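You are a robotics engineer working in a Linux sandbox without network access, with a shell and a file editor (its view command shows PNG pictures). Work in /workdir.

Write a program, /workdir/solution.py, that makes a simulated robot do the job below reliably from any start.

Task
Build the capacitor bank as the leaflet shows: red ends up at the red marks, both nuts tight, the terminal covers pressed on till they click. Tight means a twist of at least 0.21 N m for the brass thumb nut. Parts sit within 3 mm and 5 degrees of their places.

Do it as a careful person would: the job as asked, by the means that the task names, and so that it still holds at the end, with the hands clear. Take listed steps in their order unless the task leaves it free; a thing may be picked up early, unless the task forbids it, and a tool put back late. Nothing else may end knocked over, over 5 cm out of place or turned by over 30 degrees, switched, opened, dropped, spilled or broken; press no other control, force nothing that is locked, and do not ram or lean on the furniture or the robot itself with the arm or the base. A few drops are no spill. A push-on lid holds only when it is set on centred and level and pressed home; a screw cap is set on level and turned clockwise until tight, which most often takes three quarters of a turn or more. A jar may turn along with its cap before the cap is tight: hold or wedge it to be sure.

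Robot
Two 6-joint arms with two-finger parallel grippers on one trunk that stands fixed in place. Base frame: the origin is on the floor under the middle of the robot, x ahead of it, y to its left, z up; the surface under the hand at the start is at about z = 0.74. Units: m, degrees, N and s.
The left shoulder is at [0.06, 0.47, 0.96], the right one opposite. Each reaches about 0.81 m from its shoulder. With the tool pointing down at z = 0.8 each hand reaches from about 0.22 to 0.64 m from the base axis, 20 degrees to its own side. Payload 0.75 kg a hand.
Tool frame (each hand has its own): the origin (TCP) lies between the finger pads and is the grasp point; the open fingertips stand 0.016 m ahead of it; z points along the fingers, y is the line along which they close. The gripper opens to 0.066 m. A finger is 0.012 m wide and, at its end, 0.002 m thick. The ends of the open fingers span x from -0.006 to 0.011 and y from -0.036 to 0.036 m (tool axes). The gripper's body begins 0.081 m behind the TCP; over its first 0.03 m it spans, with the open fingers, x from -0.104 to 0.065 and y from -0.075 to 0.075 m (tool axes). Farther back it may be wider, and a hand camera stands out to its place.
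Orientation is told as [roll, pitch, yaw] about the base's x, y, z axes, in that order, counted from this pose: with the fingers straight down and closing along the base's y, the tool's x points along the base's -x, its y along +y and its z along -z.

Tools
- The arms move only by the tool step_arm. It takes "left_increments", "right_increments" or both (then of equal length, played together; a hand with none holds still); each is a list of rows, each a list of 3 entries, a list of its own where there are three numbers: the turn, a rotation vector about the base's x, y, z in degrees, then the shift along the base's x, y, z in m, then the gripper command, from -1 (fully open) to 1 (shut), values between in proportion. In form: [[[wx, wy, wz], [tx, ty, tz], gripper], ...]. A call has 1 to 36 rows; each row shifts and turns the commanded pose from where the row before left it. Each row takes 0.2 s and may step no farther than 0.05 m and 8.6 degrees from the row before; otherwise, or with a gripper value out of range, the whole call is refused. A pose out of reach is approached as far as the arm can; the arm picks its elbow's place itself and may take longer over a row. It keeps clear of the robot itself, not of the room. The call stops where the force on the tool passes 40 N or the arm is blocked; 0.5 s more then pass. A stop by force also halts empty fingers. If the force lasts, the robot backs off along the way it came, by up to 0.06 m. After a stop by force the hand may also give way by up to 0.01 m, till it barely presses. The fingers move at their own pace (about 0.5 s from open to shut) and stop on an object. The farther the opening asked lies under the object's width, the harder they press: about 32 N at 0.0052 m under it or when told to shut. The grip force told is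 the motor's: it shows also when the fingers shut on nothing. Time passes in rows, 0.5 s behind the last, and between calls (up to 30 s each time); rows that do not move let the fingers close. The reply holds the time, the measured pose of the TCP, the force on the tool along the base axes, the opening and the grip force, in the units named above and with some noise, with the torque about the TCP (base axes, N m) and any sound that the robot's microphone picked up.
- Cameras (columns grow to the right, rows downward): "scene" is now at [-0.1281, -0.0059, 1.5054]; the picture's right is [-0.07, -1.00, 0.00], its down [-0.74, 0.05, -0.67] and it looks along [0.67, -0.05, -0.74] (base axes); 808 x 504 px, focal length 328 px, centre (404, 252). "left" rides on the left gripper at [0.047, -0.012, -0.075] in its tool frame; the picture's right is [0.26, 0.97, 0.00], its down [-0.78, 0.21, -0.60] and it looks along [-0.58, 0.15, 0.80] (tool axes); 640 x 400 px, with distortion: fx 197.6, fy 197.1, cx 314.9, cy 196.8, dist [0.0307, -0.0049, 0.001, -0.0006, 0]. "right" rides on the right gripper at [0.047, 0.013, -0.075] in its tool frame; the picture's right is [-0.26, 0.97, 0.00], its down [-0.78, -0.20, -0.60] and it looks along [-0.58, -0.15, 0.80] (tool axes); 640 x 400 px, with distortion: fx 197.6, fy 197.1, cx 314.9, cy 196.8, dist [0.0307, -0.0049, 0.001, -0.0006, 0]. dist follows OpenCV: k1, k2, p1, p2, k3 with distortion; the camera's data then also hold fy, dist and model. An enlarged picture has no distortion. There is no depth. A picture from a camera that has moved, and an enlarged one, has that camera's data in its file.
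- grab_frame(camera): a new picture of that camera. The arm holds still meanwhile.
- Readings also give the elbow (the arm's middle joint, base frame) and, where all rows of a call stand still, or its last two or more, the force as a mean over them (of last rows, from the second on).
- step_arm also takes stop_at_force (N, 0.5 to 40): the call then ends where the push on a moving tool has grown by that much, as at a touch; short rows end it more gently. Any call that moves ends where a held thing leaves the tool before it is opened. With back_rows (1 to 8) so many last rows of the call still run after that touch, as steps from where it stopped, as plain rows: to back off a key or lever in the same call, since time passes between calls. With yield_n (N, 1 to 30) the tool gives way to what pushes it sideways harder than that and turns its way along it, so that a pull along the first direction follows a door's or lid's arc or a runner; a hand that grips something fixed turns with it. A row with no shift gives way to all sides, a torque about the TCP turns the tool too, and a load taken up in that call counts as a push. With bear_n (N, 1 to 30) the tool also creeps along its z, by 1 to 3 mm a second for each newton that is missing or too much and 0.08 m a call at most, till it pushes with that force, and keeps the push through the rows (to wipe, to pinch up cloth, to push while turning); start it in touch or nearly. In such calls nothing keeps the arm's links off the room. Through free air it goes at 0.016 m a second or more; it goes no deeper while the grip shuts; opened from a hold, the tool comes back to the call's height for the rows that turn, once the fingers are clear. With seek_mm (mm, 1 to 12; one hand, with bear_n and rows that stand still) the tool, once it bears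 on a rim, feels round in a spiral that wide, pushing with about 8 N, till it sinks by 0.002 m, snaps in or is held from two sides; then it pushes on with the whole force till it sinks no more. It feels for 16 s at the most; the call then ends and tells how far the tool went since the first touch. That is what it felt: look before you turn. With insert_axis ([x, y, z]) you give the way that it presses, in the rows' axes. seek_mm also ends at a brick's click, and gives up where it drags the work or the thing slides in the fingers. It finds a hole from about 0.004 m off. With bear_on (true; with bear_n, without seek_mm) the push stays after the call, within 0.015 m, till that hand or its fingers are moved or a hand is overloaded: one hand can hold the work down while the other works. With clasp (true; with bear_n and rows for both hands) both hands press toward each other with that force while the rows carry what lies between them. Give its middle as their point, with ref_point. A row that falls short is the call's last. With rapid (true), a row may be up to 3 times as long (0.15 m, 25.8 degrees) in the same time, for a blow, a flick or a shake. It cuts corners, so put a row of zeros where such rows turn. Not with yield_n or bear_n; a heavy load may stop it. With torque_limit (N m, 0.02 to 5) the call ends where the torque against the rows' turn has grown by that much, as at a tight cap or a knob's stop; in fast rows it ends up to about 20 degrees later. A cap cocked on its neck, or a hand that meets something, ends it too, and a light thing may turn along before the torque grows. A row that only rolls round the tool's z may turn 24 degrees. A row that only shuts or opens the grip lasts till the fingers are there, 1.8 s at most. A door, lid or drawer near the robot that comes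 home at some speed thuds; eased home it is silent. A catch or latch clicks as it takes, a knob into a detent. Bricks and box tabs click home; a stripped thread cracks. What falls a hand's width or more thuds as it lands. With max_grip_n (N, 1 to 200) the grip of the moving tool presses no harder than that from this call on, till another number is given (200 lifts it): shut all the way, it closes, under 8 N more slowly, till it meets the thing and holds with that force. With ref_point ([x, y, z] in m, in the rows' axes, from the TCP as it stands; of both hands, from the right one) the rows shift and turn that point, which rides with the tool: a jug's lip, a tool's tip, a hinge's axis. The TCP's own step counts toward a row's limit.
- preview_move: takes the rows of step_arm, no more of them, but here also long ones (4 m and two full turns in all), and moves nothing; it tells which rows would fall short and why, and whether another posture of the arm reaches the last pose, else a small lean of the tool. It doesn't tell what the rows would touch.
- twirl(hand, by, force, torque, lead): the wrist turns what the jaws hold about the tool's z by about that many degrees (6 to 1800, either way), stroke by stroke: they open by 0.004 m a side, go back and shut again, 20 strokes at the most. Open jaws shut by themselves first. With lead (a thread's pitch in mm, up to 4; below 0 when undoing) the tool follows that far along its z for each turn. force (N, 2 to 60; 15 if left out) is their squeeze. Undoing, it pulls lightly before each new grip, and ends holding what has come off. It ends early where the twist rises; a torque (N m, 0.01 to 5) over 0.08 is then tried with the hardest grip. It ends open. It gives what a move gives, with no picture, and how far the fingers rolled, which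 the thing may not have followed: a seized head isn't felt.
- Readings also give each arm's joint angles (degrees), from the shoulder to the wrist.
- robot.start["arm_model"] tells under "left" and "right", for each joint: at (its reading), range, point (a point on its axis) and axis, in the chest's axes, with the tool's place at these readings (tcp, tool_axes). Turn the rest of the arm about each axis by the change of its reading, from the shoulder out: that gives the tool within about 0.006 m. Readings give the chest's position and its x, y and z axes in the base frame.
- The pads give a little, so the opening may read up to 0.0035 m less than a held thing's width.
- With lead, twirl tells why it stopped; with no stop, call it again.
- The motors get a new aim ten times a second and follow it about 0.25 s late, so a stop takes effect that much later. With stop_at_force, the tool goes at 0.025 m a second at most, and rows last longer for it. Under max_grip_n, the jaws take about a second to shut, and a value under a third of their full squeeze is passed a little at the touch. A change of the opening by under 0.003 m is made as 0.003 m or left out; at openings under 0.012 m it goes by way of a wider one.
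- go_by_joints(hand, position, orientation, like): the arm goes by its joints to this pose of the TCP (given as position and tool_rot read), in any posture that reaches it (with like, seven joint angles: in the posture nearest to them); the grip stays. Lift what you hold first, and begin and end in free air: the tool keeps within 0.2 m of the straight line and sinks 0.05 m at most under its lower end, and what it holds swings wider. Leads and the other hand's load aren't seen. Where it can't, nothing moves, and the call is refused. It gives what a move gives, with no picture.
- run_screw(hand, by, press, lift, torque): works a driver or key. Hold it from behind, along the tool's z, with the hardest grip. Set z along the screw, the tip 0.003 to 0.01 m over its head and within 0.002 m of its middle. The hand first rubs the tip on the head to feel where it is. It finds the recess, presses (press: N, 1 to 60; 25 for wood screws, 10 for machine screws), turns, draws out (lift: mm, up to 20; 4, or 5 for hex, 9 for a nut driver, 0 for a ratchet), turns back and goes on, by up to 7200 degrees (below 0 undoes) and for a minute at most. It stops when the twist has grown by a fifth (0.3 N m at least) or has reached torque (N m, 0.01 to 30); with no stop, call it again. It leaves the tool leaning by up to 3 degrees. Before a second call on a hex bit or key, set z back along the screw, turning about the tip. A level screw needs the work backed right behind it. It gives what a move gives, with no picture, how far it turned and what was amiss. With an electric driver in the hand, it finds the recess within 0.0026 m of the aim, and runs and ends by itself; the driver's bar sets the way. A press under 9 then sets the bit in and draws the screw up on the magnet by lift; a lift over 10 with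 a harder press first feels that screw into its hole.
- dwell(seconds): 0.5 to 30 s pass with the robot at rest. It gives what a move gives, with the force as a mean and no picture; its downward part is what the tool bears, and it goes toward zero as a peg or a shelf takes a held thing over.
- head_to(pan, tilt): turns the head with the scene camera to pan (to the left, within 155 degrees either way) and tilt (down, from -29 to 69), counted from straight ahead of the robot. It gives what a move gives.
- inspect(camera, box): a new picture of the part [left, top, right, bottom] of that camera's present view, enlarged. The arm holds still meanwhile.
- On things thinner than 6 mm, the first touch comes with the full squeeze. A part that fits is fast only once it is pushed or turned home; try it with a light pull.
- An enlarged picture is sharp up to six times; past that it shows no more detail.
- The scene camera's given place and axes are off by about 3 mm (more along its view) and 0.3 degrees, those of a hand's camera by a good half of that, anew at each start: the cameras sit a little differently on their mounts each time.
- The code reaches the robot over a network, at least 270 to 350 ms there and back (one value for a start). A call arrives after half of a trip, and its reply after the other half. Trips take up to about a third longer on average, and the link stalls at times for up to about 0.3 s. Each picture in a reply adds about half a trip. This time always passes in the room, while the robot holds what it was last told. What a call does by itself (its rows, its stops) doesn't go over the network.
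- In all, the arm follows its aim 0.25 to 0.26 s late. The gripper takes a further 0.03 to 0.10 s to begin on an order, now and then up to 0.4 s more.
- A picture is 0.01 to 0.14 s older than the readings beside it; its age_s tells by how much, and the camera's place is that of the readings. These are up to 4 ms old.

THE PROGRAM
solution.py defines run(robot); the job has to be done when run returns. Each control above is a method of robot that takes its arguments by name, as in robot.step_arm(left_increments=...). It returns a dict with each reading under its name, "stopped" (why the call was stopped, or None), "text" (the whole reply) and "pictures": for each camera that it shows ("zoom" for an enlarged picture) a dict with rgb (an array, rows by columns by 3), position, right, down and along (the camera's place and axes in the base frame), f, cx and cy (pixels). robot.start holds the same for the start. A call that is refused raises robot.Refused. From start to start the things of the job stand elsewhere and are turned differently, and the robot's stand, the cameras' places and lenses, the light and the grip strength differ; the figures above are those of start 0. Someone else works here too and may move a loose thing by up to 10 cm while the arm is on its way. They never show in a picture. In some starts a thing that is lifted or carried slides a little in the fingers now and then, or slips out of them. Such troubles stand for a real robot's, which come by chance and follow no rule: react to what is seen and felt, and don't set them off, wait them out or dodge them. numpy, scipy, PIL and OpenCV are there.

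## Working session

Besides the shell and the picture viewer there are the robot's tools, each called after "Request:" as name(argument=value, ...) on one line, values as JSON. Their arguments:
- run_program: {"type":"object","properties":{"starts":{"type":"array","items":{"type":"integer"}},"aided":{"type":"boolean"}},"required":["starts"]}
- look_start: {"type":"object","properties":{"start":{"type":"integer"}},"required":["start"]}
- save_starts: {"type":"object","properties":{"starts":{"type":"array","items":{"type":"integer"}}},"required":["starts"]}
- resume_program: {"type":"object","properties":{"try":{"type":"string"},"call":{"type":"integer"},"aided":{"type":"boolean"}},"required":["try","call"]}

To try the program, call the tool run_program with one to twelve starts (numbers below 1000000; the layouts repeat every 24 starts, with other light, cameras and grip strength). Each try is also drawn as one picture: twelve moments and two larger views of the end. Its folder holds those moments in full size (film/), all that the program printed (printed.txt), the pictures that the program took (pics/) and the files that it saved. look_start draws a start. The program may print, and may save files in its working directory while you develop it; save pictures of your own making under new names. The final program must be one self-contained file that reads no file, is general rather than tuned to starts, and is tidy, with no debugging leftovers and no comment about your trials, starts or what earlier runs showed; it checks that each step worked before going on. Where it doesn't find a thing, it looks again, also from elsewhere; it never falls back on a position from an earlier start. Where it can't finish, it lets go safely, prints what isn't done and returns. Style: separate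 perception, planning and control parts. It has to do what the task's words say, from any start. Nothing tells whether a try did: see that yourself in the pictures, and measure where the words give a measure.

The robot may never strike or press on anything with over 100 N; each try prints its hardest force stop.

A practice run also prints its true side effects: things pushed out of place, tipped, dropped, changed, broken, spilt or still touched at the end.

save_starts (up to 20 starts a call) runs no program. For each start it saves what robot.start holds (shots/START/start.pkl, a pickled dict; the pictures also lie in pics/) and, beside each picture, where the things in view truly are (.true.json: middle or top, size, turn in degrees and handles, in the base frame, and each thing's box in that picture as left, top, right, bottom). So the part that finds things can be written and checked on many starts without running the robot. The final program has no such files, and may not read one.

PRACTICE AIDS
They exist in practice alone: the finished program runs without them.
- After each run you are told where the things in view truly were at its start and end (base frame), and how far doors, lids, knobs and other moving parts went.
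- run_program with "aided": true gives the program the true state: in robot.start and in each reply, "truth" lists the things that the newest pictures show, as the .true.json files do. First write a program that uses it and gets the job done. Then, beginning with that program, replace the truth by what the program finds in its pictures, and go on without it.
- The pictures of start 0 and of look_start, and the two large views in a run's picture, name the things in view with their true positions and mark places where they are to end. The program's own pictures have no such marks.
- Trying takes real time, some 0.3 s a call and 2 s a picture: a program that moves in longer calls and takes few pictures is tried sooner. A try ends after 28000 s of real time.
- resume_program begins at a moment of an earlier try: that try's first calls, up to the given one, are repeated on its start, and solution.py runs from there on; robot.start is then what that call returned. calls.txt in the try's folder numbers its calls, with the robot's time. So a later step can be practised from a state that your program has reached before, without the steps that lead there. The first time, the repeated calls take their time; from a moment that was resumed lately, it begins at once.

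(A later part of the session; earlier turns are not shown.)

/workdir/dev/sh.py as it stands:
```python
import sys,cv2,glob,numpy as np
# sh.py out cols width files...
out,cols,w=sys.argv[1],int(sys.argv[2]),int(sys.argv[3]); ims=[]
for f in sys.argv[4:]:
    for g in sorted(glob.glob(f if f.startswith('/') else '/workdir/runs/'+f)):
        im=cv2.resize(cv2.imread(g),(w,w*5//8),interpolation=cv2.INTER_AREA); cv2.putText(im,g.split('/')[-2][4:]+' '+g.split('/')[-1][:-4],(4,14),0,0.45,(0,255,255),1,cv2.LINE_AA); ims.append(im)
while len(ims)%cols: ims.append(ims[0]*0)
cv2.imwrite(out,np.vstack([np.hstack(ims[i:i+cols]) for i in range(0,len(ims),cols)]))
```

```bash
cd /workdir/dev; cat ln nt; for s in 2 8; do echo "== $s"; grep -n -E "STEP|=====|TROUBLE" ../runs/035_start$s/notes.txt | tail -16 | cut -c1-170; done; grep -n -E "TROUBLE" ../runs/035_start{9,10,20,21}/notes.txt | cut -c1-170
```

```text
#!/bin/bash
# ln RUN a b : notes between calls
awk -F'[][]' -v a=$2 -v b=$3 '$2+0>=a && $2+0<=b' /workdir/runs/$1/notes.txt | sed 's/  */ /g; s/\[ /[/g; s/ \]/]/g; s/-0\.\([] ]\)/0\1/g; s/\.\([] ]\)/\1/g; s/ sd \[.*//; s/(the readings are from after the stop)//; s/; the commanded pose is now the measured one.*//' | cut -c1-${4:-170}
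#!/bin/bash
# nt RUN [from-pattern] : compact notes
sed -n "/${2:-=====}/,\$p" /workdir/runs/$1/notes.txt | sed 's/  */ /g; s/\[ /[/g; s/ \]/]/g; s/-0\.\([] ]\)/0\1/g; s/\.\([] ]\)/\1/g; s/ sd \[.*//' | cut -c1-170
== 2
732:[717] ===== clamp bar t=1204 real=1459
786:[768] ===== nut 1 t=1270 real=1565
824:[805] ===== nut 2 t=1322 real=1672
893:[869] TROUBLE the nut doesn't show in the hand
894:[869] ===== trouble t=1406 real=1912
904:[887] TROUBLE the nut doesn't show in the hand
905:[887] ===== trouble t=1437 real=1967
915:[904] TROUBLE the nut doesn't show in the hand
916:[904] ===== trouble t=1466 real=2001
944:[940] TROUBLE the nut isn't where it was
945:[940] ===== trouble t=1526 real=2061
956:[958] TROUBLE the nut isn't where it was
957:[958] ===== trouble t=1559 real=2090
968:[976] TROUBLE the nut isn't where it was
969:[976] ===== trouble t=1592 real=2119
972:[984] ===== END t=1611 real=2130
== 8
683:[662] ===== trouble t=1148 real=1397
744:[727] ===== nut 1 t=1233 real=1533
782:[764] ===== nut 2 t=1284 real=1631
924:[894] TROUBLE the nut 2 doesn't go in
925:[894] ===== trouble t=1446 real=2107
1166:[1128] TROUBLE the nut 2 doesn't go in
1167:[1128] ===== trouble t=1717 real=2923
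1316:[1258] TROUBLE the nut 2 doesn't go in
1317:[1258] ===== trouble t=1870 real=3390
1343:[1291] TROUBLE the nut isn't where it was
1344:[1291] ===== trouble t=1935 real=3452
1355:[1309] TROUBLE the nut isn't where it was
1356:[1309] ===== trouble t=1966 real=3474
1367:[1327] TROUBLE the nut isn't where it was
1368:[1327] ===== trouble t=1997 real=3499
1371:[1335] ===== END t=2016 real=3508
../runs/035_start9/notes.txt:782:[762] TROUBLE the fingers don't come to the bar
../runs/035_start9/notes.txt:1106:[1097] TROUBLE nut 2 doesn't show on its post
../runs/035_start9/notes.txt:1163:[1162] TROUBLE nut 2 doesn't show on its post
../runs/035_start10/notes.txt:926:[893] TROUBLE the nut 2 doesn't go in
../runs/035_start20/notes.txt:248:[231] TROUBLE the cell isn't where it was
../runs/035_start21/notes.txt:63:[50] TROUBLE no link can be gripped
../runs/035_start21/notes.txt:88:[65] TROUBLE no link can be gripped
../runs/035_start21/notes.txt:113:[80] TROUBLE no link can be gripped
../runs/035_start21/notes.txt:137:[93] TROUBLE no link can be gripped
../runs/035_start21/notes.txt:162:[108] TROUBLE no link can be gripped
../runs/035_start21/notes.txt:187:[123] TROUBLE no link can be gripped
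```

```bash
cd /workdir/dev; ./ln 035_start2 768 945 200
```

```text
[768] sight scene bar 0.99 211 [-0.3 -0.2 -0.6 0 -0.1 -0.1]
[768] seated at [0 0.43 -0.57] 0.1
[768] ===== nut 1 t=1270 real=1565
[768] take 0.03709062028423435 right [0.41 -0.48 0.74]
[769] travel right 3 [2.5 -0.2 1.3 0.3 -0.3 0.3] q [-2.46 17.65 120.59 2.72 38.83 5.82]
[770] bearings right 0.82 36 [0.3 -0.4 -0.7 0 0 -0.1]
[771] sight right nut 0.61 122 [0.2 -0.4 0 0 0.1 0]
[772] down 0.018 [1.7 -1.1 1.5 0.2 0.4 0.1]
[773] sight right nut 0.70 124 [-0.2 0.1 0.2 0 0 0]
[774] down 0.007 [1.8 -1.2 2 0.2 0.5 0]
[775] down 0.002 [-0.1 -0.6 1.2 0.7 1.1 0.1]
[776] down 0 [0.7 -0.8 -0.8 -0.2 0.8 0.1]
[777] again [0.5 -0.8 -0.7 -0.1 0.9 0.1]
[778] grasp nut 26.700000000000003 [2.9 0.2 -0.6] [0.3 -0.8 -0.7 -0.1 0.9 0.1]
[780] sight right nut 0.68 112 [-0.4 0.3 1.2 -0.1 -0.7 0]
[781] travel right 2 [-1.1 0.3 0.7 0.2 0.1 -0.3] q [20.91 19.46 91.79 1.31 67.29 -37.08]
[782] bearings right 0.71 160 [-0.8 0.1 -1 0.3 -0.4 0]
[783] sight right nut 0.70 111 [-0.1 -0.4 0.1 -1.2 0.5 0]
[784] bring 0.012 [-0.2 0.3 -1.4]
[785] bearings right 0.76 148 [-0.6 -0.9 0 0.4 -0.4 -0.1]
[786] sight right nut 0.67 111 [0.2 0.3 -0.5 0.2 -0.2 0]
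[787] bring 0.005 [0.4 0.6 0.8]
[787] aim [0 0 0]
[788] line 0.020000000000000004 [-0.3 0.1 -0.8] [-0.9 0.4 -0.1]
[789] sink 3.0 [0 0] [-0.4 0.1 15.3 -1.1 0.7 -0.1]
[790] sink 3.0 [0 0] [0 -0.1 14 -1.1 0.7 0.1]
[791] sink 3.0 [0 0] [0.1 -0.2 10.7 -1.2 0.9 0.1]
[792] sink 3.0 [0 0] [-0.3 -0.6 8.1 -1.3 0.9 0.1]
[793] sink 3.0 [0 0] [-0.3 -0.5 8 -1.2 1 0]
[794] sink 4.2 [-0.2 -0.4] [-0.1 -0.4 8.2 -0.5 -0.5 0.3]
[795] sink 5.4 [-0.1 -0.4] [0 -0.5 7.7 -0.6 -0.5 0.2]
[796] sink 6.6 [0 -0.5] [0.1 -0.5 7.6 -0.6 -0.5 0.2]
[797] tracked 1.7 [0.9 240.47] [0 0 0 0 0 0] [469.14 -128.71 754.03]
[798] bearings right 0.84 132 [-0.6 -0.3 1.1 0.1 -0.1 -0.2]
[799] sight right nut 0.77 108 [0.1 0.3 -0.3 0.8 0.1 0]
[799] held at [0 -0.4 7.4 0.1 -0.2 0.2] landing [-0.35 0.08 0]
[803] tracked 1.7 [0.9 238.07] [0.1 0 0 0 0 0] [469.21 -128.72 754.03]
[804] bearings right 0.71 228 [0.1 0.4 -0.8 -0.1 0 0]
[805] sight right nut 0.76 123 [0.1 -0.2 0.6 1 0.2 0]
[805] seated at [-0.47 -0.31 8.6] 1.1
[805] ===== nut 2 t=1322 real=1672
[805] take 2.9730160580526763 right [0.49 -0.4 0.74]
[806] travel right 3 [1.5 0.6 -0.4 -0.1 -0.2 0.5] q [-5.69 26.78 111.5 48.03 39.7 -108.05]
[807] bearings right 0.92 41 [-0.3 -1.1 0.6 -0.2 -0.1 -0.1]
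[808] sight right nut 0.69 128 [0.1 -0.7 0.2 0.1 -0.1 0.2]
[809] down 0.018 [-1 -0.6 -1.3 -0.6 0.6 0.1]
[810] sight right nut 0.71 128 [-0.2 -0.3 0.2 0.1 -0.1 -0.1]
[811] down 0.007 [-1.9 0 -1.7 -0.6 0.9 0]
[812] down 0.002 [2.4 0.5 1.4 -0.5 -0.3 -0.2]
[813] down 0 [0.7 0.1 -0.2 -0.6 0.1 -0.1]
[814] grasp nut 26.700000000000003 [-4 0.5 5] [-0.1 -0.6 -1.1 -0.7 0.4 -0.1]
[816] sight right nut 0.75 106 [0.1 0.5 1.4 0.1 -0.1 0]
[817] travel right 3 [-0.6 0.9 -1.1 -0.4 0.3 0.1] q [50.31 47.32 48.53 7.44 53.41 -10.19]
[818] bearings right 0.73 227 [0.2 0 -0.1 -0.3 -0.6 -0.1]
[819] sight right nut 0.75 106 [0.2 0.3 -0.2 0.3 -0.2 0]
[820] bring 0.012 [0.3 0.2 0.9]
[821] bearings right 0.73 257 [-0.1 0.1 -0.2 -0.1 -0.1 -0.2]
[822] sight right nut 0.77 106 [-0.2 -0.3 0.2 -0.2 -0.1 0]
[823] bring 0.005 [-0.3 0.6 -0.3]
[823] aim [0 0 0]
[824] line 0.020000000000000004 [-0.4 0.7 0.9] [-0.5 0.1 -0.1]
[825] sink 3.0 [0 0] [-0.1 -0.4 18 -0.8 0.3 -0.4]
[826] sink 3.0 [0 0] [-0.1 -0.3 17.9 -0.8 0.1 -0.1]
[827] sink 4.2 [0 0] [0.1 0.3 17.7 -0.6 0.1 0]
[828] tracked 1.7 [0.91 213.75] [-0.1 0.1 0 0 0 0] [469.13 -128.63 754.03]
[829] bearings right 0.69 268 [-0.4 -0.1 0.5 -0.1 -0.1 -0.1]
[830] sight right nut 0.69 108 [-0.6 -1.1 0.2 -7.8 4.9 -0.1]
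[830] held at [-0.2 0 16.8 -8 4.9 0] landing [-0.13 -0.35 0]
[832] bearings right 0.73 265 [0 0.5 -0.3 -0.1 0 -0.1]
[833] sight right nut 0.73 114 [-1.2 -1.3 1 -0.1 0.4 0]
[833] aim [0.25 0.5 0]
[834] line 0.020000000000000004 [-1.7 0.5 0] [-0.6 -0.5 -0.3]
[835] line 0.020000000000000004 [-0.9 0.9 0.1] [-0.4 -0.6 -0.4]
[836] line 0.020000000000000004 [0.5 -0.4 0.2] [-0.6 -0.8 -0.8]
[837] sink 3.0 [0 0] [0.6 0.3 19.9 -0.4 -0.8 -0.8]
[838] sink 4.2 [0 0] [0.7 0.7 19.8 -0.3 -0.9 -0.9]
[839] tracked 1.7 [0.91 214.6] [0 -0.1 0 0 0 0] [469.14 -128.73 754.03]
[840] bearings right 0.72 238 [0.4 -0.1 0.2 0 -0.4 -0.2]
[841] sight right nut 0.69 108 [1.2 1.3 -0.6 0.1 -0.3 0]
[841] held at [2.4 2.4 19.1 -0.2 -1.3 -0.8] landing [0.25 0.5 0]
[843] bearings right 0.71 245 [-0.2 0.3 -0.3 0 -0.1 -0.1]
[844] sight right nut 0.74 114 [-1.1 -1.3 0.6 -0.3 0.2 0]
[844] aim [-1.25 0.25 0]
[845] line 0.020000000000000004 [-1.8 -2.2 -1.4] [-1.2 -0.2 -0.5]
[846] line 0.020000000000000004 [-0.1 -0.7 -1] [-0.5 -0.6 -0.7]
[847] sink 3.0 [0 0] [0.2 -0.3 18.6 -0.2 -0.7 -0.7]
[848] sink 4.2 [0 0] [0.2 -0.3 18.5 -0.2 -0.7 -0.7]
[849] tracked 1.7 [0.91 216.24] [0.1 0 0 0 0 0] [469.15 -128.69 754.03]
[850] bearings right 0.72 237 [0 0.3 0.3 0 -0.3 -0.2]
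[851] sight right nut 0.74 113 [-0.4 -0.7 0.1 -3.5 2.1 -0.1]
[851] held at [-1.4 -0.9 18.3 -3.8 1.3 -0.6] landing [-1.06 -0.04 0]
[853] bearings right 0.74 243 [0.1 0.3 -0.3 0 -0.2 -0.1]
[854] sight right nut 0.72 111 [-0.1 -0.1 0 -0.1 0.2 0]
[854] aim [1 -0.75 0]
[855] line 0.020000000000000004 [-2.6 -1 -2.3] [-0.4 0.5 0.2]
[856] line 0.020000000000000004 [-2.5 -1.1 -2.5] [-0.4 0.4 -0.2]
[857] line 0.020000000000000004 [-2.1 -0.6 -2.6] [-0.2 0 -0.2]
[858] line 0.020000000000000004 [-2.1 -0.5 -2.7] [-0.2 0 -0.1]
[859] line 0.020000000000000004 [-1.7 0 -2.8] [-0.2 -0.3 -0.2]
[860] sink 3.0 [0 0] [-1.2 0.9 16.1 0.3 -1 -0.7]
[861] sink 3.0 [0 0] [-0.8 1.9 15.4 0.5 -1.7 -0.8]
[862] sink 3.0 [0 0] [-0.6 1.9 15.1 1.2 -1 -0.3]
[863] sink 4.2 [-0.4 1.3] [-0.6 1.7 14.7 0.4 -0.7 -0.5]
[864] sink 5.4 [-0.5 1.6] [0.6 2.7 14.4 0.7 -1.1 -0.3]
[865] sink 6.6 [0.2 2.3] [1.9 2.9 14.6 0.9 -1.4 -0.5]
[866] tracked 1.7 [0.91 212.13] [1.2 0 0 0 0 0] [470.39 -128.71 754.03]
[867] bearings right 0.70 242 [-0.6 -0.2 -0.2 0.1 -1.2 -0.1]
[868] sight right nut 0.30 112 [-0.6 -1.3 0.8 0.2 -2 -0.1]
[869] sight right nut 0.27 58 [-3.9 -4.9 -7 -17.9 10.5 -0.4]
[869] TROUBLE the nut doesn't show in the hand
[869] ===== trouble t=1406 real=1912
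[873] travel right 1 [2.3 -0.3 0.8 -0.5 -0.1 -0.3] q [-37.11 -26.14 111.3 2.08 92.27 -35.48]
[875] travel left 1 [-1.8 0.7 -2.1 -0.1 0.3 0.1] q [7.95 -32.3 116.12 1.2 98.2 10.72]
[883] tracked 4 [0.91 229.12] [-1 0.3 0 0 0 0] [469.48 -128.42 754.03]
[883] still red cover 1.0 [0.38 -0.36 0.74]
[883] still black cover 1.0 [0.32 -0.44 0.74]
[884] travel right 1 [2 -0.5 -0.6 0 -0.5 -0.4] q [45.72 42 64.42 33.02 35.78 -46.03]
[885] bearings right 0.65 117 [0.2 -0.2 0.8 -0.1 -0.2 -0.1]
[886] sight right nut 0.37 108 [-1.1 -2.2 2.4 -1.3 -1.3 0]
[887] sight right nut 0.48 91 [1.6 11.9 -10.2 -17.3 5.1 -0.4]
[887] TROUBLE the nut doesn't show in the hand
[887] ===== trouble t=1437 real=1967
[890] travel right 1 [-2 0.5 -4.5 0.1 -0.3 -0.3] q [-38.24 -26.87 112.92 2.73 91.61 -36.54]
[892] travel left 1 [-0.2 -0.5 0.3 -0.3 0.2 0] q [7.75 -32.01 115.47 0.98 98.5 10.59]
[900] tracked 4 [0.91 228.26] [0 0 0 0 0 0] [469.47 -128.41 754.03]
[900] still red cover 1.0 [0.38 -0.36 0.74]
[900] still black cover 1.0 [0.32 -0.44 0.74]
[901] travel right 1 [0.3 2 0.9 0.6 -0.1 0.3] q [60.59 47.62 53.72 -35.8 50.33 63.97]
[902] bearings right 0.73 374 [0.3 -0.3 -0.8 0.1 0.5 -0.2]
[903] sight right nut 0.37 97 [2.8 -0.4 -0.5 -1.2 -3.5 -0.1]
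[904] sight right nut 0.38 99 [3.3 -0.4 -0.7 -1.4 -4 -0.2]
[904] TROUBLE the nut doesn't show in the hand
[904] ===== trouble t=1466 real=2001
[907] travel right 3 [-0.9 -0.5 -3.7 -0.5 0.2 -0.1] q [69.03 51.3 69.68 -42.94 33.37 72.74]
[909] bearings right 0.72 205 [-0.3 0.5 0.2 0 0.1 0]
[910] sink 3.0 [0 0] [-1 1.8 33.3 0.4 0.1 0.3]
[911] sink 3.0 [0 0] [-0.6 -0.7 28.1 0 0.1 -0.1]
[912] sink 3.0 [0 0] [-0.3 0.3 25.2 0.3 0.1 0]
[913] sink 3.0 [0 0] [-0.1 0.9 23.8 0.6 -0.2 0]
[914] sink 3.0 [0 0] [-0.4 0.4 21.2 0.4 0 0]
[915] sink 3.0 [0 0] [-0.6 0.1 18.1 0.3 -0.1 0.1]
[916] sink 3.0 [0 0] [-0.7 -1 13.6 0 0 0.1]
[917] sink 3.0 [0 0] [-0.9 2.6 12.6 0.9 -0.1 0.5]
[918] sink 3.0 [0 0] [-0.2 1.7 10.9 0.9 -0.3 0.2]
[919] sink 3.0 [0 0] [-0.3 -1.3 5.9 0 -0.3 0.3]
[920] sink 3.0 [0 0] [0.5 0.6 5.1 0.7 -0.5 0.1]
[921] sink 3.0 [0 0] [0.8 0.9 5.1 0.8 -0.6 0.1]
[922] sink 4.2 [0.6 0.6] [1.2 3 5.1 1.3 -0.9 0.6]
[923] sink 5.4 [1 2.3] [1.4 3.3 5.1 0.7 -0.1 -0.1]
[924] sink 6.6 [1.3 3] [2.2 6 4.9 1.5 -0.7 0.4]
[928] travel right 2 [1.4 -1.4 0.6 -0.4 -0.1 -0.1] q [-37.55 -26.12 111.32 2.05 92.33 -36.13]
[929] travel left 1 [-0.2 -1.1 0.8 0 0.2 0.1] q [7.29 -32.05 115.4 1.26 98.56 10.08]
[937] tracked 4 [0.91 225.01] [0 0 0 0 0 0] [469.48 -128.42 754.03]
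[937] still red cover 1.0 [0.38 -0.36 0.74]
[937] still black cover 1.0 [0.32 -0.44 0.74]
[937] still nut 0.81 [0.36 0.1 0.75]
[937] take 2.591881366572136 right [0.36 0.1 0.75]
[938] travel right 2 [-0.8 0.1 0.9 0.2 -0.2 0.2] q [64.16 49.43 65.06 -10.56 35.75 28.66]
[939] bearings right 0.64 209 [0 0.7 -0.8 -0.1 -0.2 -0.1]
[940] sight right nut 0.44 128 [-0.5 -2.2 -0.1 -0.2 0.2 -1.6]
[940] TROUBLE the nut isn't where it was
[940] ===== trouble t=1526 real=2061
[945] travel right 2 [-1.4 2.9 -0.7 -0.2 -0.1 0.1] q [-37.29 -26.88 112.07 2.29 92.52 -36.05]
```

```bash
cd /workdir/dev; ls ../runs/035_start2/ | grep -E "^o0(81|82|83|84|86|88|90|94)" | tr '\n' ' '; python3 sh.py /tmp/a.jpg 4 400 '035_start2/o0816*' '035_start2/o0822*' '035_start2/o0830*' '035_start2/o0833*' '035_start2/o0841*' '035_start2/o0854*' '035_start2/o0867*' '035_start2/o0868*' '035_start2/o0886*' '035_start2/o0903*' '035_start2/o0940*' '035_start2/o0799*'
```

```text
o0810_sight.jpg o0816_sight.jpg o0818_bearings.jpg o0819_sight.jpg o0821_bearings.jpg o0822_sight.jpg o0828_track.jpg o0829_bearings.jpg o0830_sight.jpg o0832_bearings.jpg o0833_sight.jpg o0839_track.jpg o0840_bearings.jpg o0841_sight.jpg o0843_bearings.jpg o0844_sight.jpg o0849_track.jpg o0866_track.jpg o0867_bearings.jpg o0868_sight.jpg o0869_sight.jpg o0883_survey.jpg o0883_track.jpg o0885_bearings.jpg o0886_sight.jpg o0887_sight.jpg o0900_survey.jpg o0900_track.jpg o0902_bearings.jpg o0903_sight.jpg o0904_sight.jpg o0909_bearings.jpg o0940_sight.jpg 
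```

View /tmp/a.jpg

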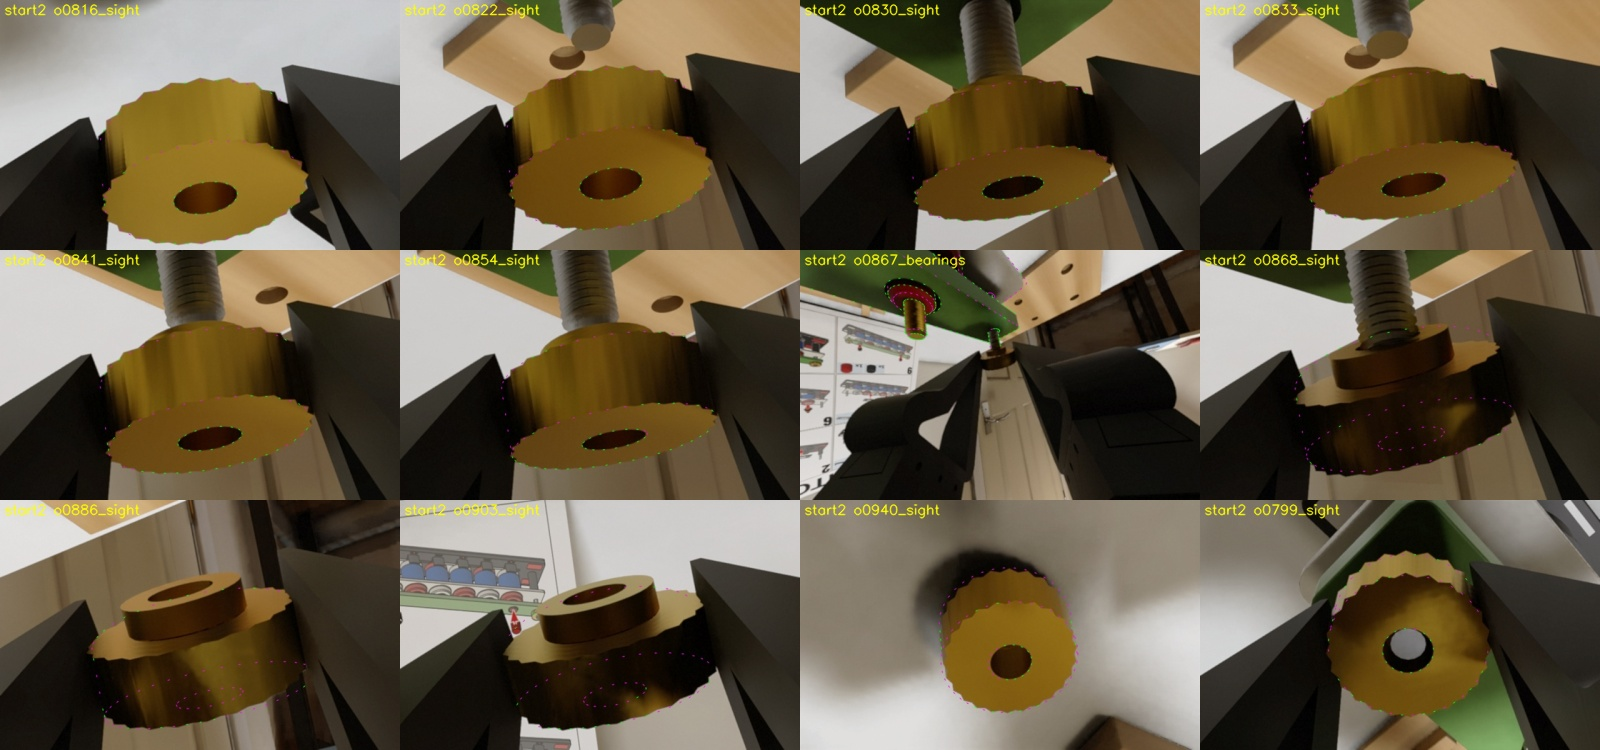

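```bash
cd /workdir/dev; cat src/50_grips.py; cat src/15_parts.py
```

```text
# ======================================================================================
# Planning: the leaflet's steps, and how to hold each part
# ======================================================================================

class Place:
    """Where a part belongs in the holder's frame, how deep it sinks in its guides, and the places it is slipped over."""

    def __init__(self, name, kind, y, z, depth, over=(), rest=0, R=np.eye(3)):
        self.name, self.kind, self.T, self.depth = name, kind, pose((0, y * MM, z * MM), R), depth * MM
        self.rest = rest * MM   # how far above its place the part stops, till it is screwed or pressed down
        self.over, self.part = over, None


def leaflet():
    cells = [Place(f"cell {k + 1}", "cell", y, 45, 8, R=end_frame((-1) ** k)[:3, :3]) for k, y in enumerate(SLOTS)]
    red, white = (Place(kind, kind, SLOTS[k], 85, 4.5, [cells[k]]) for kind, k in (("red terminal", 0), ("white terminal", 5)))
    return [*(Place(f"bottom link {k + 1}", "link", SLOTS[2 * k] - 26, 2.5, 4.5) for k in range(3)),
            *cells,
            Place("spacer", "spacer", 0, 67, 54),
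            *(Place(f"top link {k // 2 + 1}", "link", SLOTS[k] - 26, 87.5, 4.5, cells[k:k + 2]) for k in (1, 3)),
            red, white,
            Place("clamp bar", "bar", 0, 95, 28),
            *(Place(f"nut {k + 1}", "nut", y, 100, 18, rest=8) for k, y in enumerate(POSTS[::-1])),
            Place("red cover", "red cover", SLOTS[0], 102.5, 16, [red]),
            Place("black cover", "black cover", SLOTS[5], 102.5, 16, [white])]


TIP = 16.3 * MM   # from the tool's origin to the fingertips
WIDEST = 66 * MM
FINGERS_DOWN = np.diag([-1.0, 1, -1])   # the tool's axes from which the robot counts roll, pitch and yaw
LONG = ("spacer", "bar")
PLATES = ("link",) + LONG
# By a kind's last word, in millimetres: the width gripped, the height of the pinch, the lowest height of a fingertip.
PINCH = {"link": (23.8, 0, -1.8), "spacer": (58, 0, -7), "bar": (34, 0, -10), "terminal": (18, 11, 6.3),
         "nut": (27.1, 8.4, 3), "cover": (20, 13, 6), "cell": (46, 26, 12)}


def width_of(kind):
    return PINCH[kind.split()[-1]][0] * MM


def tool_pose(p, forward, closing):
    forward = unit(forward)
    closing = unit(closing - np.dot(closing, forward) * forward)
    return pose(p, np.array([np.cross(closing, forward), closing, forward]).T)


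def spins(kind):
    """The turns about its own axis that leave a part as it is."""
    return [pose(R=about(2, a * DEG)) for a in range(0, 360, 180 if kind in PLATES else 15)]


def guides(part):
    """The points of a part that meet its guides first."""
    low, high = part.shape.bounds
    ends = {"link": 0.03, "spacer": 0.184, "bar": 0.184}.get(part.kind, 0)
    return carry(part.T, [(0, y, (low if part.axis[2] > 0 else high)[2]) for y in {-ends, ends}])


def grips_from_above(kind, underside=-1.0):
    """Tool poses in an upright part's frame, each with a cost. The fingertips stay above a height in that frame.

    The hand may lean along the pads, lean across them on the bar, and take a long plate a little off its middle.
    """
    width, height, lowest = np.array(PINCH[kind.split()[-1]]) * MM
    lowest = max(lowest, underside + 0.7 * MM)
    leans = np.arange(-35, 36, 5) * DEG
    tilts = np.array([-25, -20, -15, -10, 0, 10, 15, 20, 25] if kind == "bar" else [0]) * DEG
    offsets = np.array([-40, -26, -13, 0, 13, 26, 40] if kind in LONG else [0]) * MM
    for lean, tilt, offset in itertools.product(leans, tilts, offsets):
        T = pose((0, offset, height), about(1, tilt) @ about(0, lean)) @ tool_pose((0, 0, 0), -Z, X)
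        corner = abs(T[2, 0]) * 6 * MM + abs(T[2, 1]) * width / 2
        reach = (height - lowest - corner) / -T[2, 2] if kind != "cell" else height - lowest
        cost = (lean / (22 * DEG)) ** 2 + (tilt / (15 * DEG)) ** 2 + (offset / (20 * MM)) ** 2
        yield cost, T @ pose(Z * (reach - TIP))


def end_frame(end):
    """A cell's frame turned so that its z points to an end (1 red, -1 white)."""
    return pose(R=np.eye(3) if end > 0 else UPSIDE_DOWN)


def grips_on_lying(cell, end):
    """Tool poses on a lying cell that leave one end free for the other hand, each with a cost."""
    way = end * cell.axis
    across = unit(np.cross(way, Z))
    for lean, tilt, side in itertools.product(np.arange(0, 51, 10) * DEG, np.arange(-36, 37, 6) * DEG, (1, -1)):
        R = turn(way * tilt) @ turn(across * lean)
        T = tool_pose(cell.p - 10 * MM * way, R @ -Z, R @ across * side)
        yield ((lean - 10 * DEG) / (35 * DEG)) ** 2 + (tilt / (16 * DEG)) ** 2, T @ pose(Z * (5.5 * MM - TIP))


def backed(T, distance, toward=None):
    """A tool pose drawn back between the pads: along the fingers, or as nearly toward a direction as may be."""
    way = -T[:3, 2] if toward is None else unit(toward - (toward @ T[:3, 1]) * T[:3, 1])
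    return shifted(T, way * distance)


def strain(arm, T):
    """How awkward a pose is for an arm: infinite out of reach."""
    q = arm.calibration.joints(T)
    if arm.chain.ease(q) < 0:
        return np.inf
    q = q / DEG
    stretch = (max(64 - q[2], 0) / 20) ** 2 + (max(52 - q[2], 0) / 5) ** 2
    return stretch + (max(35 - q[4], q[4] - 108, 0) / 15) ** 2 + (q[3] / 120) ** 2 + (q[5] / 150) ** 4


def crowding(arm, room, T, opening, floor=TABLE + 0.015):
    """How close to other things a hand comes at a pose: infinite if it touches."""
    hand, *fingers, forearm, _ = arm_bodies(arm.calibration, arm.calibration.joints(T), opening)
    gaps = room.clearance([hand, forearm], floor), room.clearance(fingers, 0)
    if gaps[0] < 0.001 or gaps[1] < -0.0015:
        return np.inf
    return (max(0.016 - gaps[0], 0) / 0.008) ** 2 + (max(0.005 - gaps[1], 0) / 0.004) ** 2


def cheapest(options, surcharge):
    """Of (cost, option) pairs, that with the least cost + surcharge(option). The cost is infinite if none will do."""
    best = np.inf, None
    for cost, option in sorted(options, key=lambda pair: pair[0]):
        if cost >= best[0]:
            break
        total = cost + surcharge(option)
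        if total < best[0]:
            best = total, option
    return best


def best_stance(arm, room, options, opening, rise):
    """Of (cost, tool pose) pairs, the best to come down on from rise above."""
    options = [(cost + (strain(arm, T) + strain(arm, shifted(T, Z * rise))) / 2, T) for cost, T in options]
    return cheapest(options, lambda T: max(crowding(arm, room, backed(T, gap, Z), opening) for gap in (0.004, rise / 2)))


def stances(kind, T, grip):
    """The tool poses that hold a part at pose T with one grip."""
    return [(0, T @ spin @ grip) for spin in spins(kind)]


def upright(T):
    """The same body's frame with its z upward."""
    return T @ end_frame(T[2, 2])


def plan_carry(arm, room, part, goal, rise):
    """The cost of taking an upright part to a goal with one hand, and the tool's pose to pick it up."""
    width, picks = width_of(part.kind), {}

    def both_ends(option):
        number, grip = option
        cost, picks[number] = best_stance(arm, room, stances(part.kind, upright(part.T), grip), width + 0.014, 0.045)
        if goal is None or cost == np.inf:
            return cost
        return cost + 1.5 * best_stance(arm, room, stances(part.kind, goal, grip), width + 0.006, rise)[0]

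    grips = grips_from_above(part.kind, TABLE - part.p[2])
    cost, option = cheapest([(cost, (k, grip)) for k, (cost, grip) in enumerate(grips)], both_ends)
    return cost, picks[option[0]] if option else None


def plan_cell(arms, rooms, cell, goal):
    """The cost of bringing a cell to a goal, the hand to pick it up and that hand's pose."""
    left, right = arms
    top = np.sign(goal[2, 2])
    if abs(cell.axis[2]) > 0.7:
        flip = cell.axis[2] * top < 0
        options = [(extra, arm, plan_carry(arm, room, cell, None if flip or arm is left else upright(goal), 0.03))
                   for arm, room, extra in zip(arms, rooms, (0, 40) if flip else (60, 8))]
    else:
        options = [(extra, arm, best_stance(arm, room, grips_on_lying(cell, end * top), 0.06, 0.045))
                   for arm, room, end, extra in ((left, rooms[0], 1, 5), (left, rooms[0], -1, 17), (right, rooms[1], -1, 15))]
    return min(((cost + extra, arm, tool) for extra, arm, (cost, tool) in options), key=lambda option: option[0])


def plan_handover(giver, taker, room, grip):
    """The cost of passing a cell in the air to a grip (in the cell's frame, at any spin), and both tools' poses."""
    grips = {giver: inverse(giver.hold), taker: grip}
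    axial = max(grips, key=lambda arm: abs(grips[arm][2, 2]) + 0.1 * (arm.side == "right"))
    aside, to_end = np.sign(axial.chain.shoulder[1]), end_frame(-grips[axial][2, 2])
    around, gaps = spins("cell")[::2], []
    for spin in around:
        pairs = [(backed(grips[giver], a), backed(spin @ grip, b)) for a, b in ((0, 0), (0.03, 0), (0, 0.03))]
        gaps.append(min(Room(hand_bodies(give, WIDEST), []).clearance(hand_bodies(take, WIDEST), -1) for give, take in pairs))
    tight = np.where(np.array(gaps) > 0.006, (np.maximum(0.025 - np.array(gaps), 0) / 0.008) ** 2, np.inf)
    options, count = [], len(around)
    if tight.min() == np.inf:
        return np.inf, None
    for x, y, z, heading, rise in itertools.product((0.31, 0.37), (-0.08, -0.02, 0.04), (0.85, 0.88, 0.92, 0.97),
                                                    (90, 125), (0, 25, 50)):
        frame = pose((x, y, z), about(2, aside * heading * DEG) @ about(1, (90 - rise) * DEG)) @ to_end
        gives, takes = ([frame @ spin @ held for spin in around] for held in grips.values())
        costs = np.add.outer([strain(giver, T) for T in gives], [strain(taker, T) for T in takes]) \
            + tight[(np.arange(count) - np.arange(count)[:, None]) % count] + (z - 0.85) / 0.04
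        options += [(costs.flat[k], (gives[k // count], takes[k % count])) for k in np.argsort(costs, None)[:10]]

    def surcharge(poses):
        cost = 0
        for arm, T in zip(grips, poses):
            cost += strain(arm, backed(T, 0.06)) / 2
            if cost < np.inf:
                cost += crowding(arm, room, T, WIDEST, TABLE + 0.03)
        return cost

    return cheapest(options, surcharge)


def passing_grips(taker, room, goal):
    """The grips, in a cell's frame, by which a hand may take it over on the way to its goal. The best come first."""
    top = np.sign(goal[2, 2])
    along = tool_pose(Z * (PINCH["cell"][2] * MM + TIP), -Z, X)
    if taker.side == "left":
        return [end_frame(-top) @ along] + [tool_pose(X * (TIP - 6 * MM), -X, Y * side) for side in (1, -1)]
    costs = [(cost + 1.5 * best_stance(taker, room, stances("cell", upright(goal), grip), 0.052, 0.03)[0], grip)
             for cost, grip in grips_from_above("cell")]
    final = [grip for cost, grip in sorted(costs, key=lambda pair: pair[0])[:4] if cost < np.inf]
    return [end_frame(top) @ grip for grip in final] + [end_frame(-top) @ along]


def turning_stance(arm, seat):
    """The tool's pose for turning the nut of a seat, as upright as a bent elbow allows, and how far the wrist may roll."""
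    knurl, skew = PINCH["nut"][1] * MM, 8 * DEG   # the pads give enough to hold a nut so much askew
    out = unit((seat[:3, 3] - arm.chain.shoulder) * (1, 1, 0))
    for lean in np.arange(0, 45, 0.5) * DEG:
        tips = (4.2 + 12 * np.sin(min(lean, skew)) + 5 * np.sin(max(lean - skew, 0))) * MM
        T = tool_pose(seat[:3, 3] + Z * knurl, np.sin(lean) * out - np.cos(lean) * Z, np.cross(Z, out)) \
            @ pose(Z * (knurl - tips - TIP))
        if arm.calibration.joints(T)[2] > arm.chain.BENT + (35 if lean <= skew else 40) * DEG:
            break
    return T, 155 * DEG if lean <= skew else max(np.arcsin(np.sin(skew) / np.sin(lean)), 25 * DEG)


def plan_laying(arm, room, area):
    """The tool's pose to lay its load on a free stretch of table: upright if it can stand so, else on its side."""
    part, options = arm.load, []

    def poise(pitch):
        rise = np.arccos((about(1, pitch) @ FINGERS_DOWN @ arm.hold[:3, 2])[2])
        rests = [np.pi / 2] if part.kind == "cell" else [0, np.pi] if part.kind in PLATES else [0, np.pi / 2]
        return min((abs(rise - rest) / (5 * DEG)) ** 2 + 40 * (rest == np.pi / 2) for rest in rests)

    for pitch in sorted(np.arange(-52, 53, 4) * DEG, key=poise)[:4]:
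        for x, y, yaw in itertools.product(*(np.arange(a, b, 0.05) for a, b in area.T), np.arange(0, 360, 30) * DEG):
            T = pose((x, y, 0), about(2, yaw) @ about(1, pitch) @ FINGERS_DOWN)
            T[2, 3] = TABLE - carry(T @ arm.hold, part.shape.probes)[:, 2].min()
            options.append((poise(pitch) + (pitch / (40 * DEG)) ** 2, T))

    def tightness(T):
        gap = room.clearance([Body(part.shape, T @ arm.hold)], 0)
        return crowding(arm, room, T, width_of(part.kind) + 0.008) + (0.05 - gap) / 0.005 if gap > 0.015 else np.inf

    return cheapest([(cost + strain(arm, T), T) for cost, T in options], tightness)[1]


def next_aim(landings, doubt=0.9 * MM, catch=1.0 * MM):
    """Where to aim beside a guide's believed place, given the offsets at which a part has caught on its rim."""
    spots = level_grid(3 * MM, 0.25 * MM)

    def slips_in(offset):
        return 0.9 * np.exp(-0.5 * (np.linalg.norm(spots - offset, axis=1) / catch) ** 3)

    belief = 1 / (1 + (np.linalg.norm(spots, axis=1) / doubt) ** 2 / 4) ** 3
    for landing in landings:
        belief *= 1 - slips_in(landing)
    return max(spots, key=lambda spot: belief @ slips_in(spot))
# The holder's frame: origin on its floor, y along the row of cells toward the red end, z up.
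SLOTS = [130 - 52 * k for k in range(6)]
POSTS = (184, -184)
POST_TOP = 118


def holder_shape():
    shape = Shape().add_plate(37.2, 204.3, 5, -14, 0, DARK, step=8, crease=NONE, foot=NONE)
    for side in (-1, 1):
        for y in POSTS:
            shape.add_paint(rectangle(25 * side, y, 8.2, 16.2), 0, RED if y > 0 else PALE)
        for y in SLOTS[0::2]:
            long, short = rectangle(33 * side, y, 1.4, 8.2, step=2), rectangle(33 * side, y, 4.5, 1.4, step=1.5)
            shape.add_paint(long[np.abs(long[:, 1] - y) > 2.5], 0, RED)
            shape.add_paint(short[np.abs(short[:, 0] - 33 * side) > 2.5], 0, RED)
        for y in SLOTS[1::2]:
            shape.add_paint(rectangle(33 * side, y, 1.4, 8.2, step=2), 0, PALE)
        shape.solids += [box((21 * side, 28 * side), (y - 11, y + 11), (0, 15)) for y in SLOTS]
    for y in POSTS:
        shape.add_lathe([(9, 0, DARK), (9, 64, DARK), (4, 64, STEEL), (4, POST_TOP - 1.5, STEEL),
                         (3, POST_TOP, STEEL), (0, POST_TOP, NONE)], y)
    return shape


def cell_shape():
    """Origin in the middle, z toward the red end."""
    return Shape().add_lathe([
        (0, -44.5, STEEL), (4.8, -44.5, STEEL), (6, -43.3, STEEL), (6, -40, STEEL), (13, -40, STEEL), (13, -38, STEEL),
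        (21, -38, STEEL), (23, -36, STEEL), (23, -26, BLUE), (23, 26, RED), (23, 36, RED), (21, 38, RED),
        (13, 38, STEEL), (13, 40, STEEL), (6, 40, STEEL), (6, 43.3, STEEL), (4.8, 44.5, STEEL), (0, 44.5, NONE)])


def terminal_shape(tint):
    return Shape().add_lathe([(0, 0, BRASS), (14, 0, BRASS), (14, 4.5, BRASS), (13.5, 5, BRASS), (9, 5, tint),
                              (9, 15.5, tint), (7.4, 17.5, tint), (4, 17.5, BRASS), (4, 31.5, BRASS),
                              (3, 33, BRASS), (0, 33, NONE)], step=2)


def cover_shape(tint):
    return Shape().add_lathe([(0, 0, tint), (10, 0, tint), (10, 17, tint), (8.75, 20.8, tint), (0, 20.8, NONE)], step=2)


def finger_shape(side):
    """One finger in the tool's frame, with the hand shut."""
    shape = Shape()
    blade = [(6, 0, 18), (-6, 0, 18), (6, 2.5, 18), (-6, 2.5, 18), (18, 7, -36), (22, 19.5, -38), (-33, 10, -54),
             (-33, 26, -54), (20, 8, -59), (20, 26, -59)]
    knuckle = [(x, y, z) for x, z in [(18, -36), (24, -42), (26, -51), (23, -57), (0, -57)] for y in (8, 26)]
    root = itertools.product((-23, 21), (8, 26), (-57, -90))
    shape.solids = [Hull(np.array(list(corners)) * (1, side, 1), margin=1.0) for corners in (blade, knuckle, root)]
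    return shape


def blocks(*solids):
    """A shape without edges: it only hides things and stands in the way."""
    shape = Shape()
    shape.solids = list(solids)
    return shape


POST_HOLES = [(0, y, 4.7) for y in POSTS]
SHAPES = {
    "holder": holder_shape(),
    "cell": cell_shape(),
    "link": Shape().add_plate(11.9, 39, 3, -2.5, 2.5, STEEL, [(0, 26, 6.8), (0, -26, 6.8)], crease=STEEL, foot=NONE),
    "spacer": Shape().add_plate(29, 198, 4, -3, 3, PALE, [(0, y, 23.7) for y in SLOTS] + POST_HOLES, 5, foot=NONE),
    "bar": Shape().add_plate(17, 198, 4, -5, 5, GREEN, [(0, 130, 10.5), (0, -130, 10.5)] + POST_HOLES, 5),
    "red terminal": terminal_shape(RED),
    "white terminal": terminal_shape(STEEL),
    "nut": Shape().add_lathe([(0, 0, NONE), (8, 0, NONE), (8, 4, NONE), (13.5, 4, BRASS), (13.5, 12.8, BRASS),
                              (4.3, 12.8, STEEL), (0, 12.8, NONE)], step=2),
    "red cover": cover_shape(RED),
    "black cover": cover_shape(DARK),
}
FINGERS = {side: finger_shape(side) for side in (-1, 1)}
HAND = blocks(box((-104, 65), (-75, 75), (-111, -81)), box((-60, 45), (-40, 40), (-230, -111)),
              box((38, 65), (-25, 25), (-81, -64)))
LIMB = blocks(box((-32, 32), (-32, 32), (-25, 325)))
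DECK = blocks(box((-400, 185), (-700, 700), (700, 835)))   # the robot's own, in the base frame
LEAFLET = blocks(Hull([(x, y, z) for x, z in [(211, -14), (355, 256), (355, -14)] for y in (-212, 212)]))   # from the holder
```

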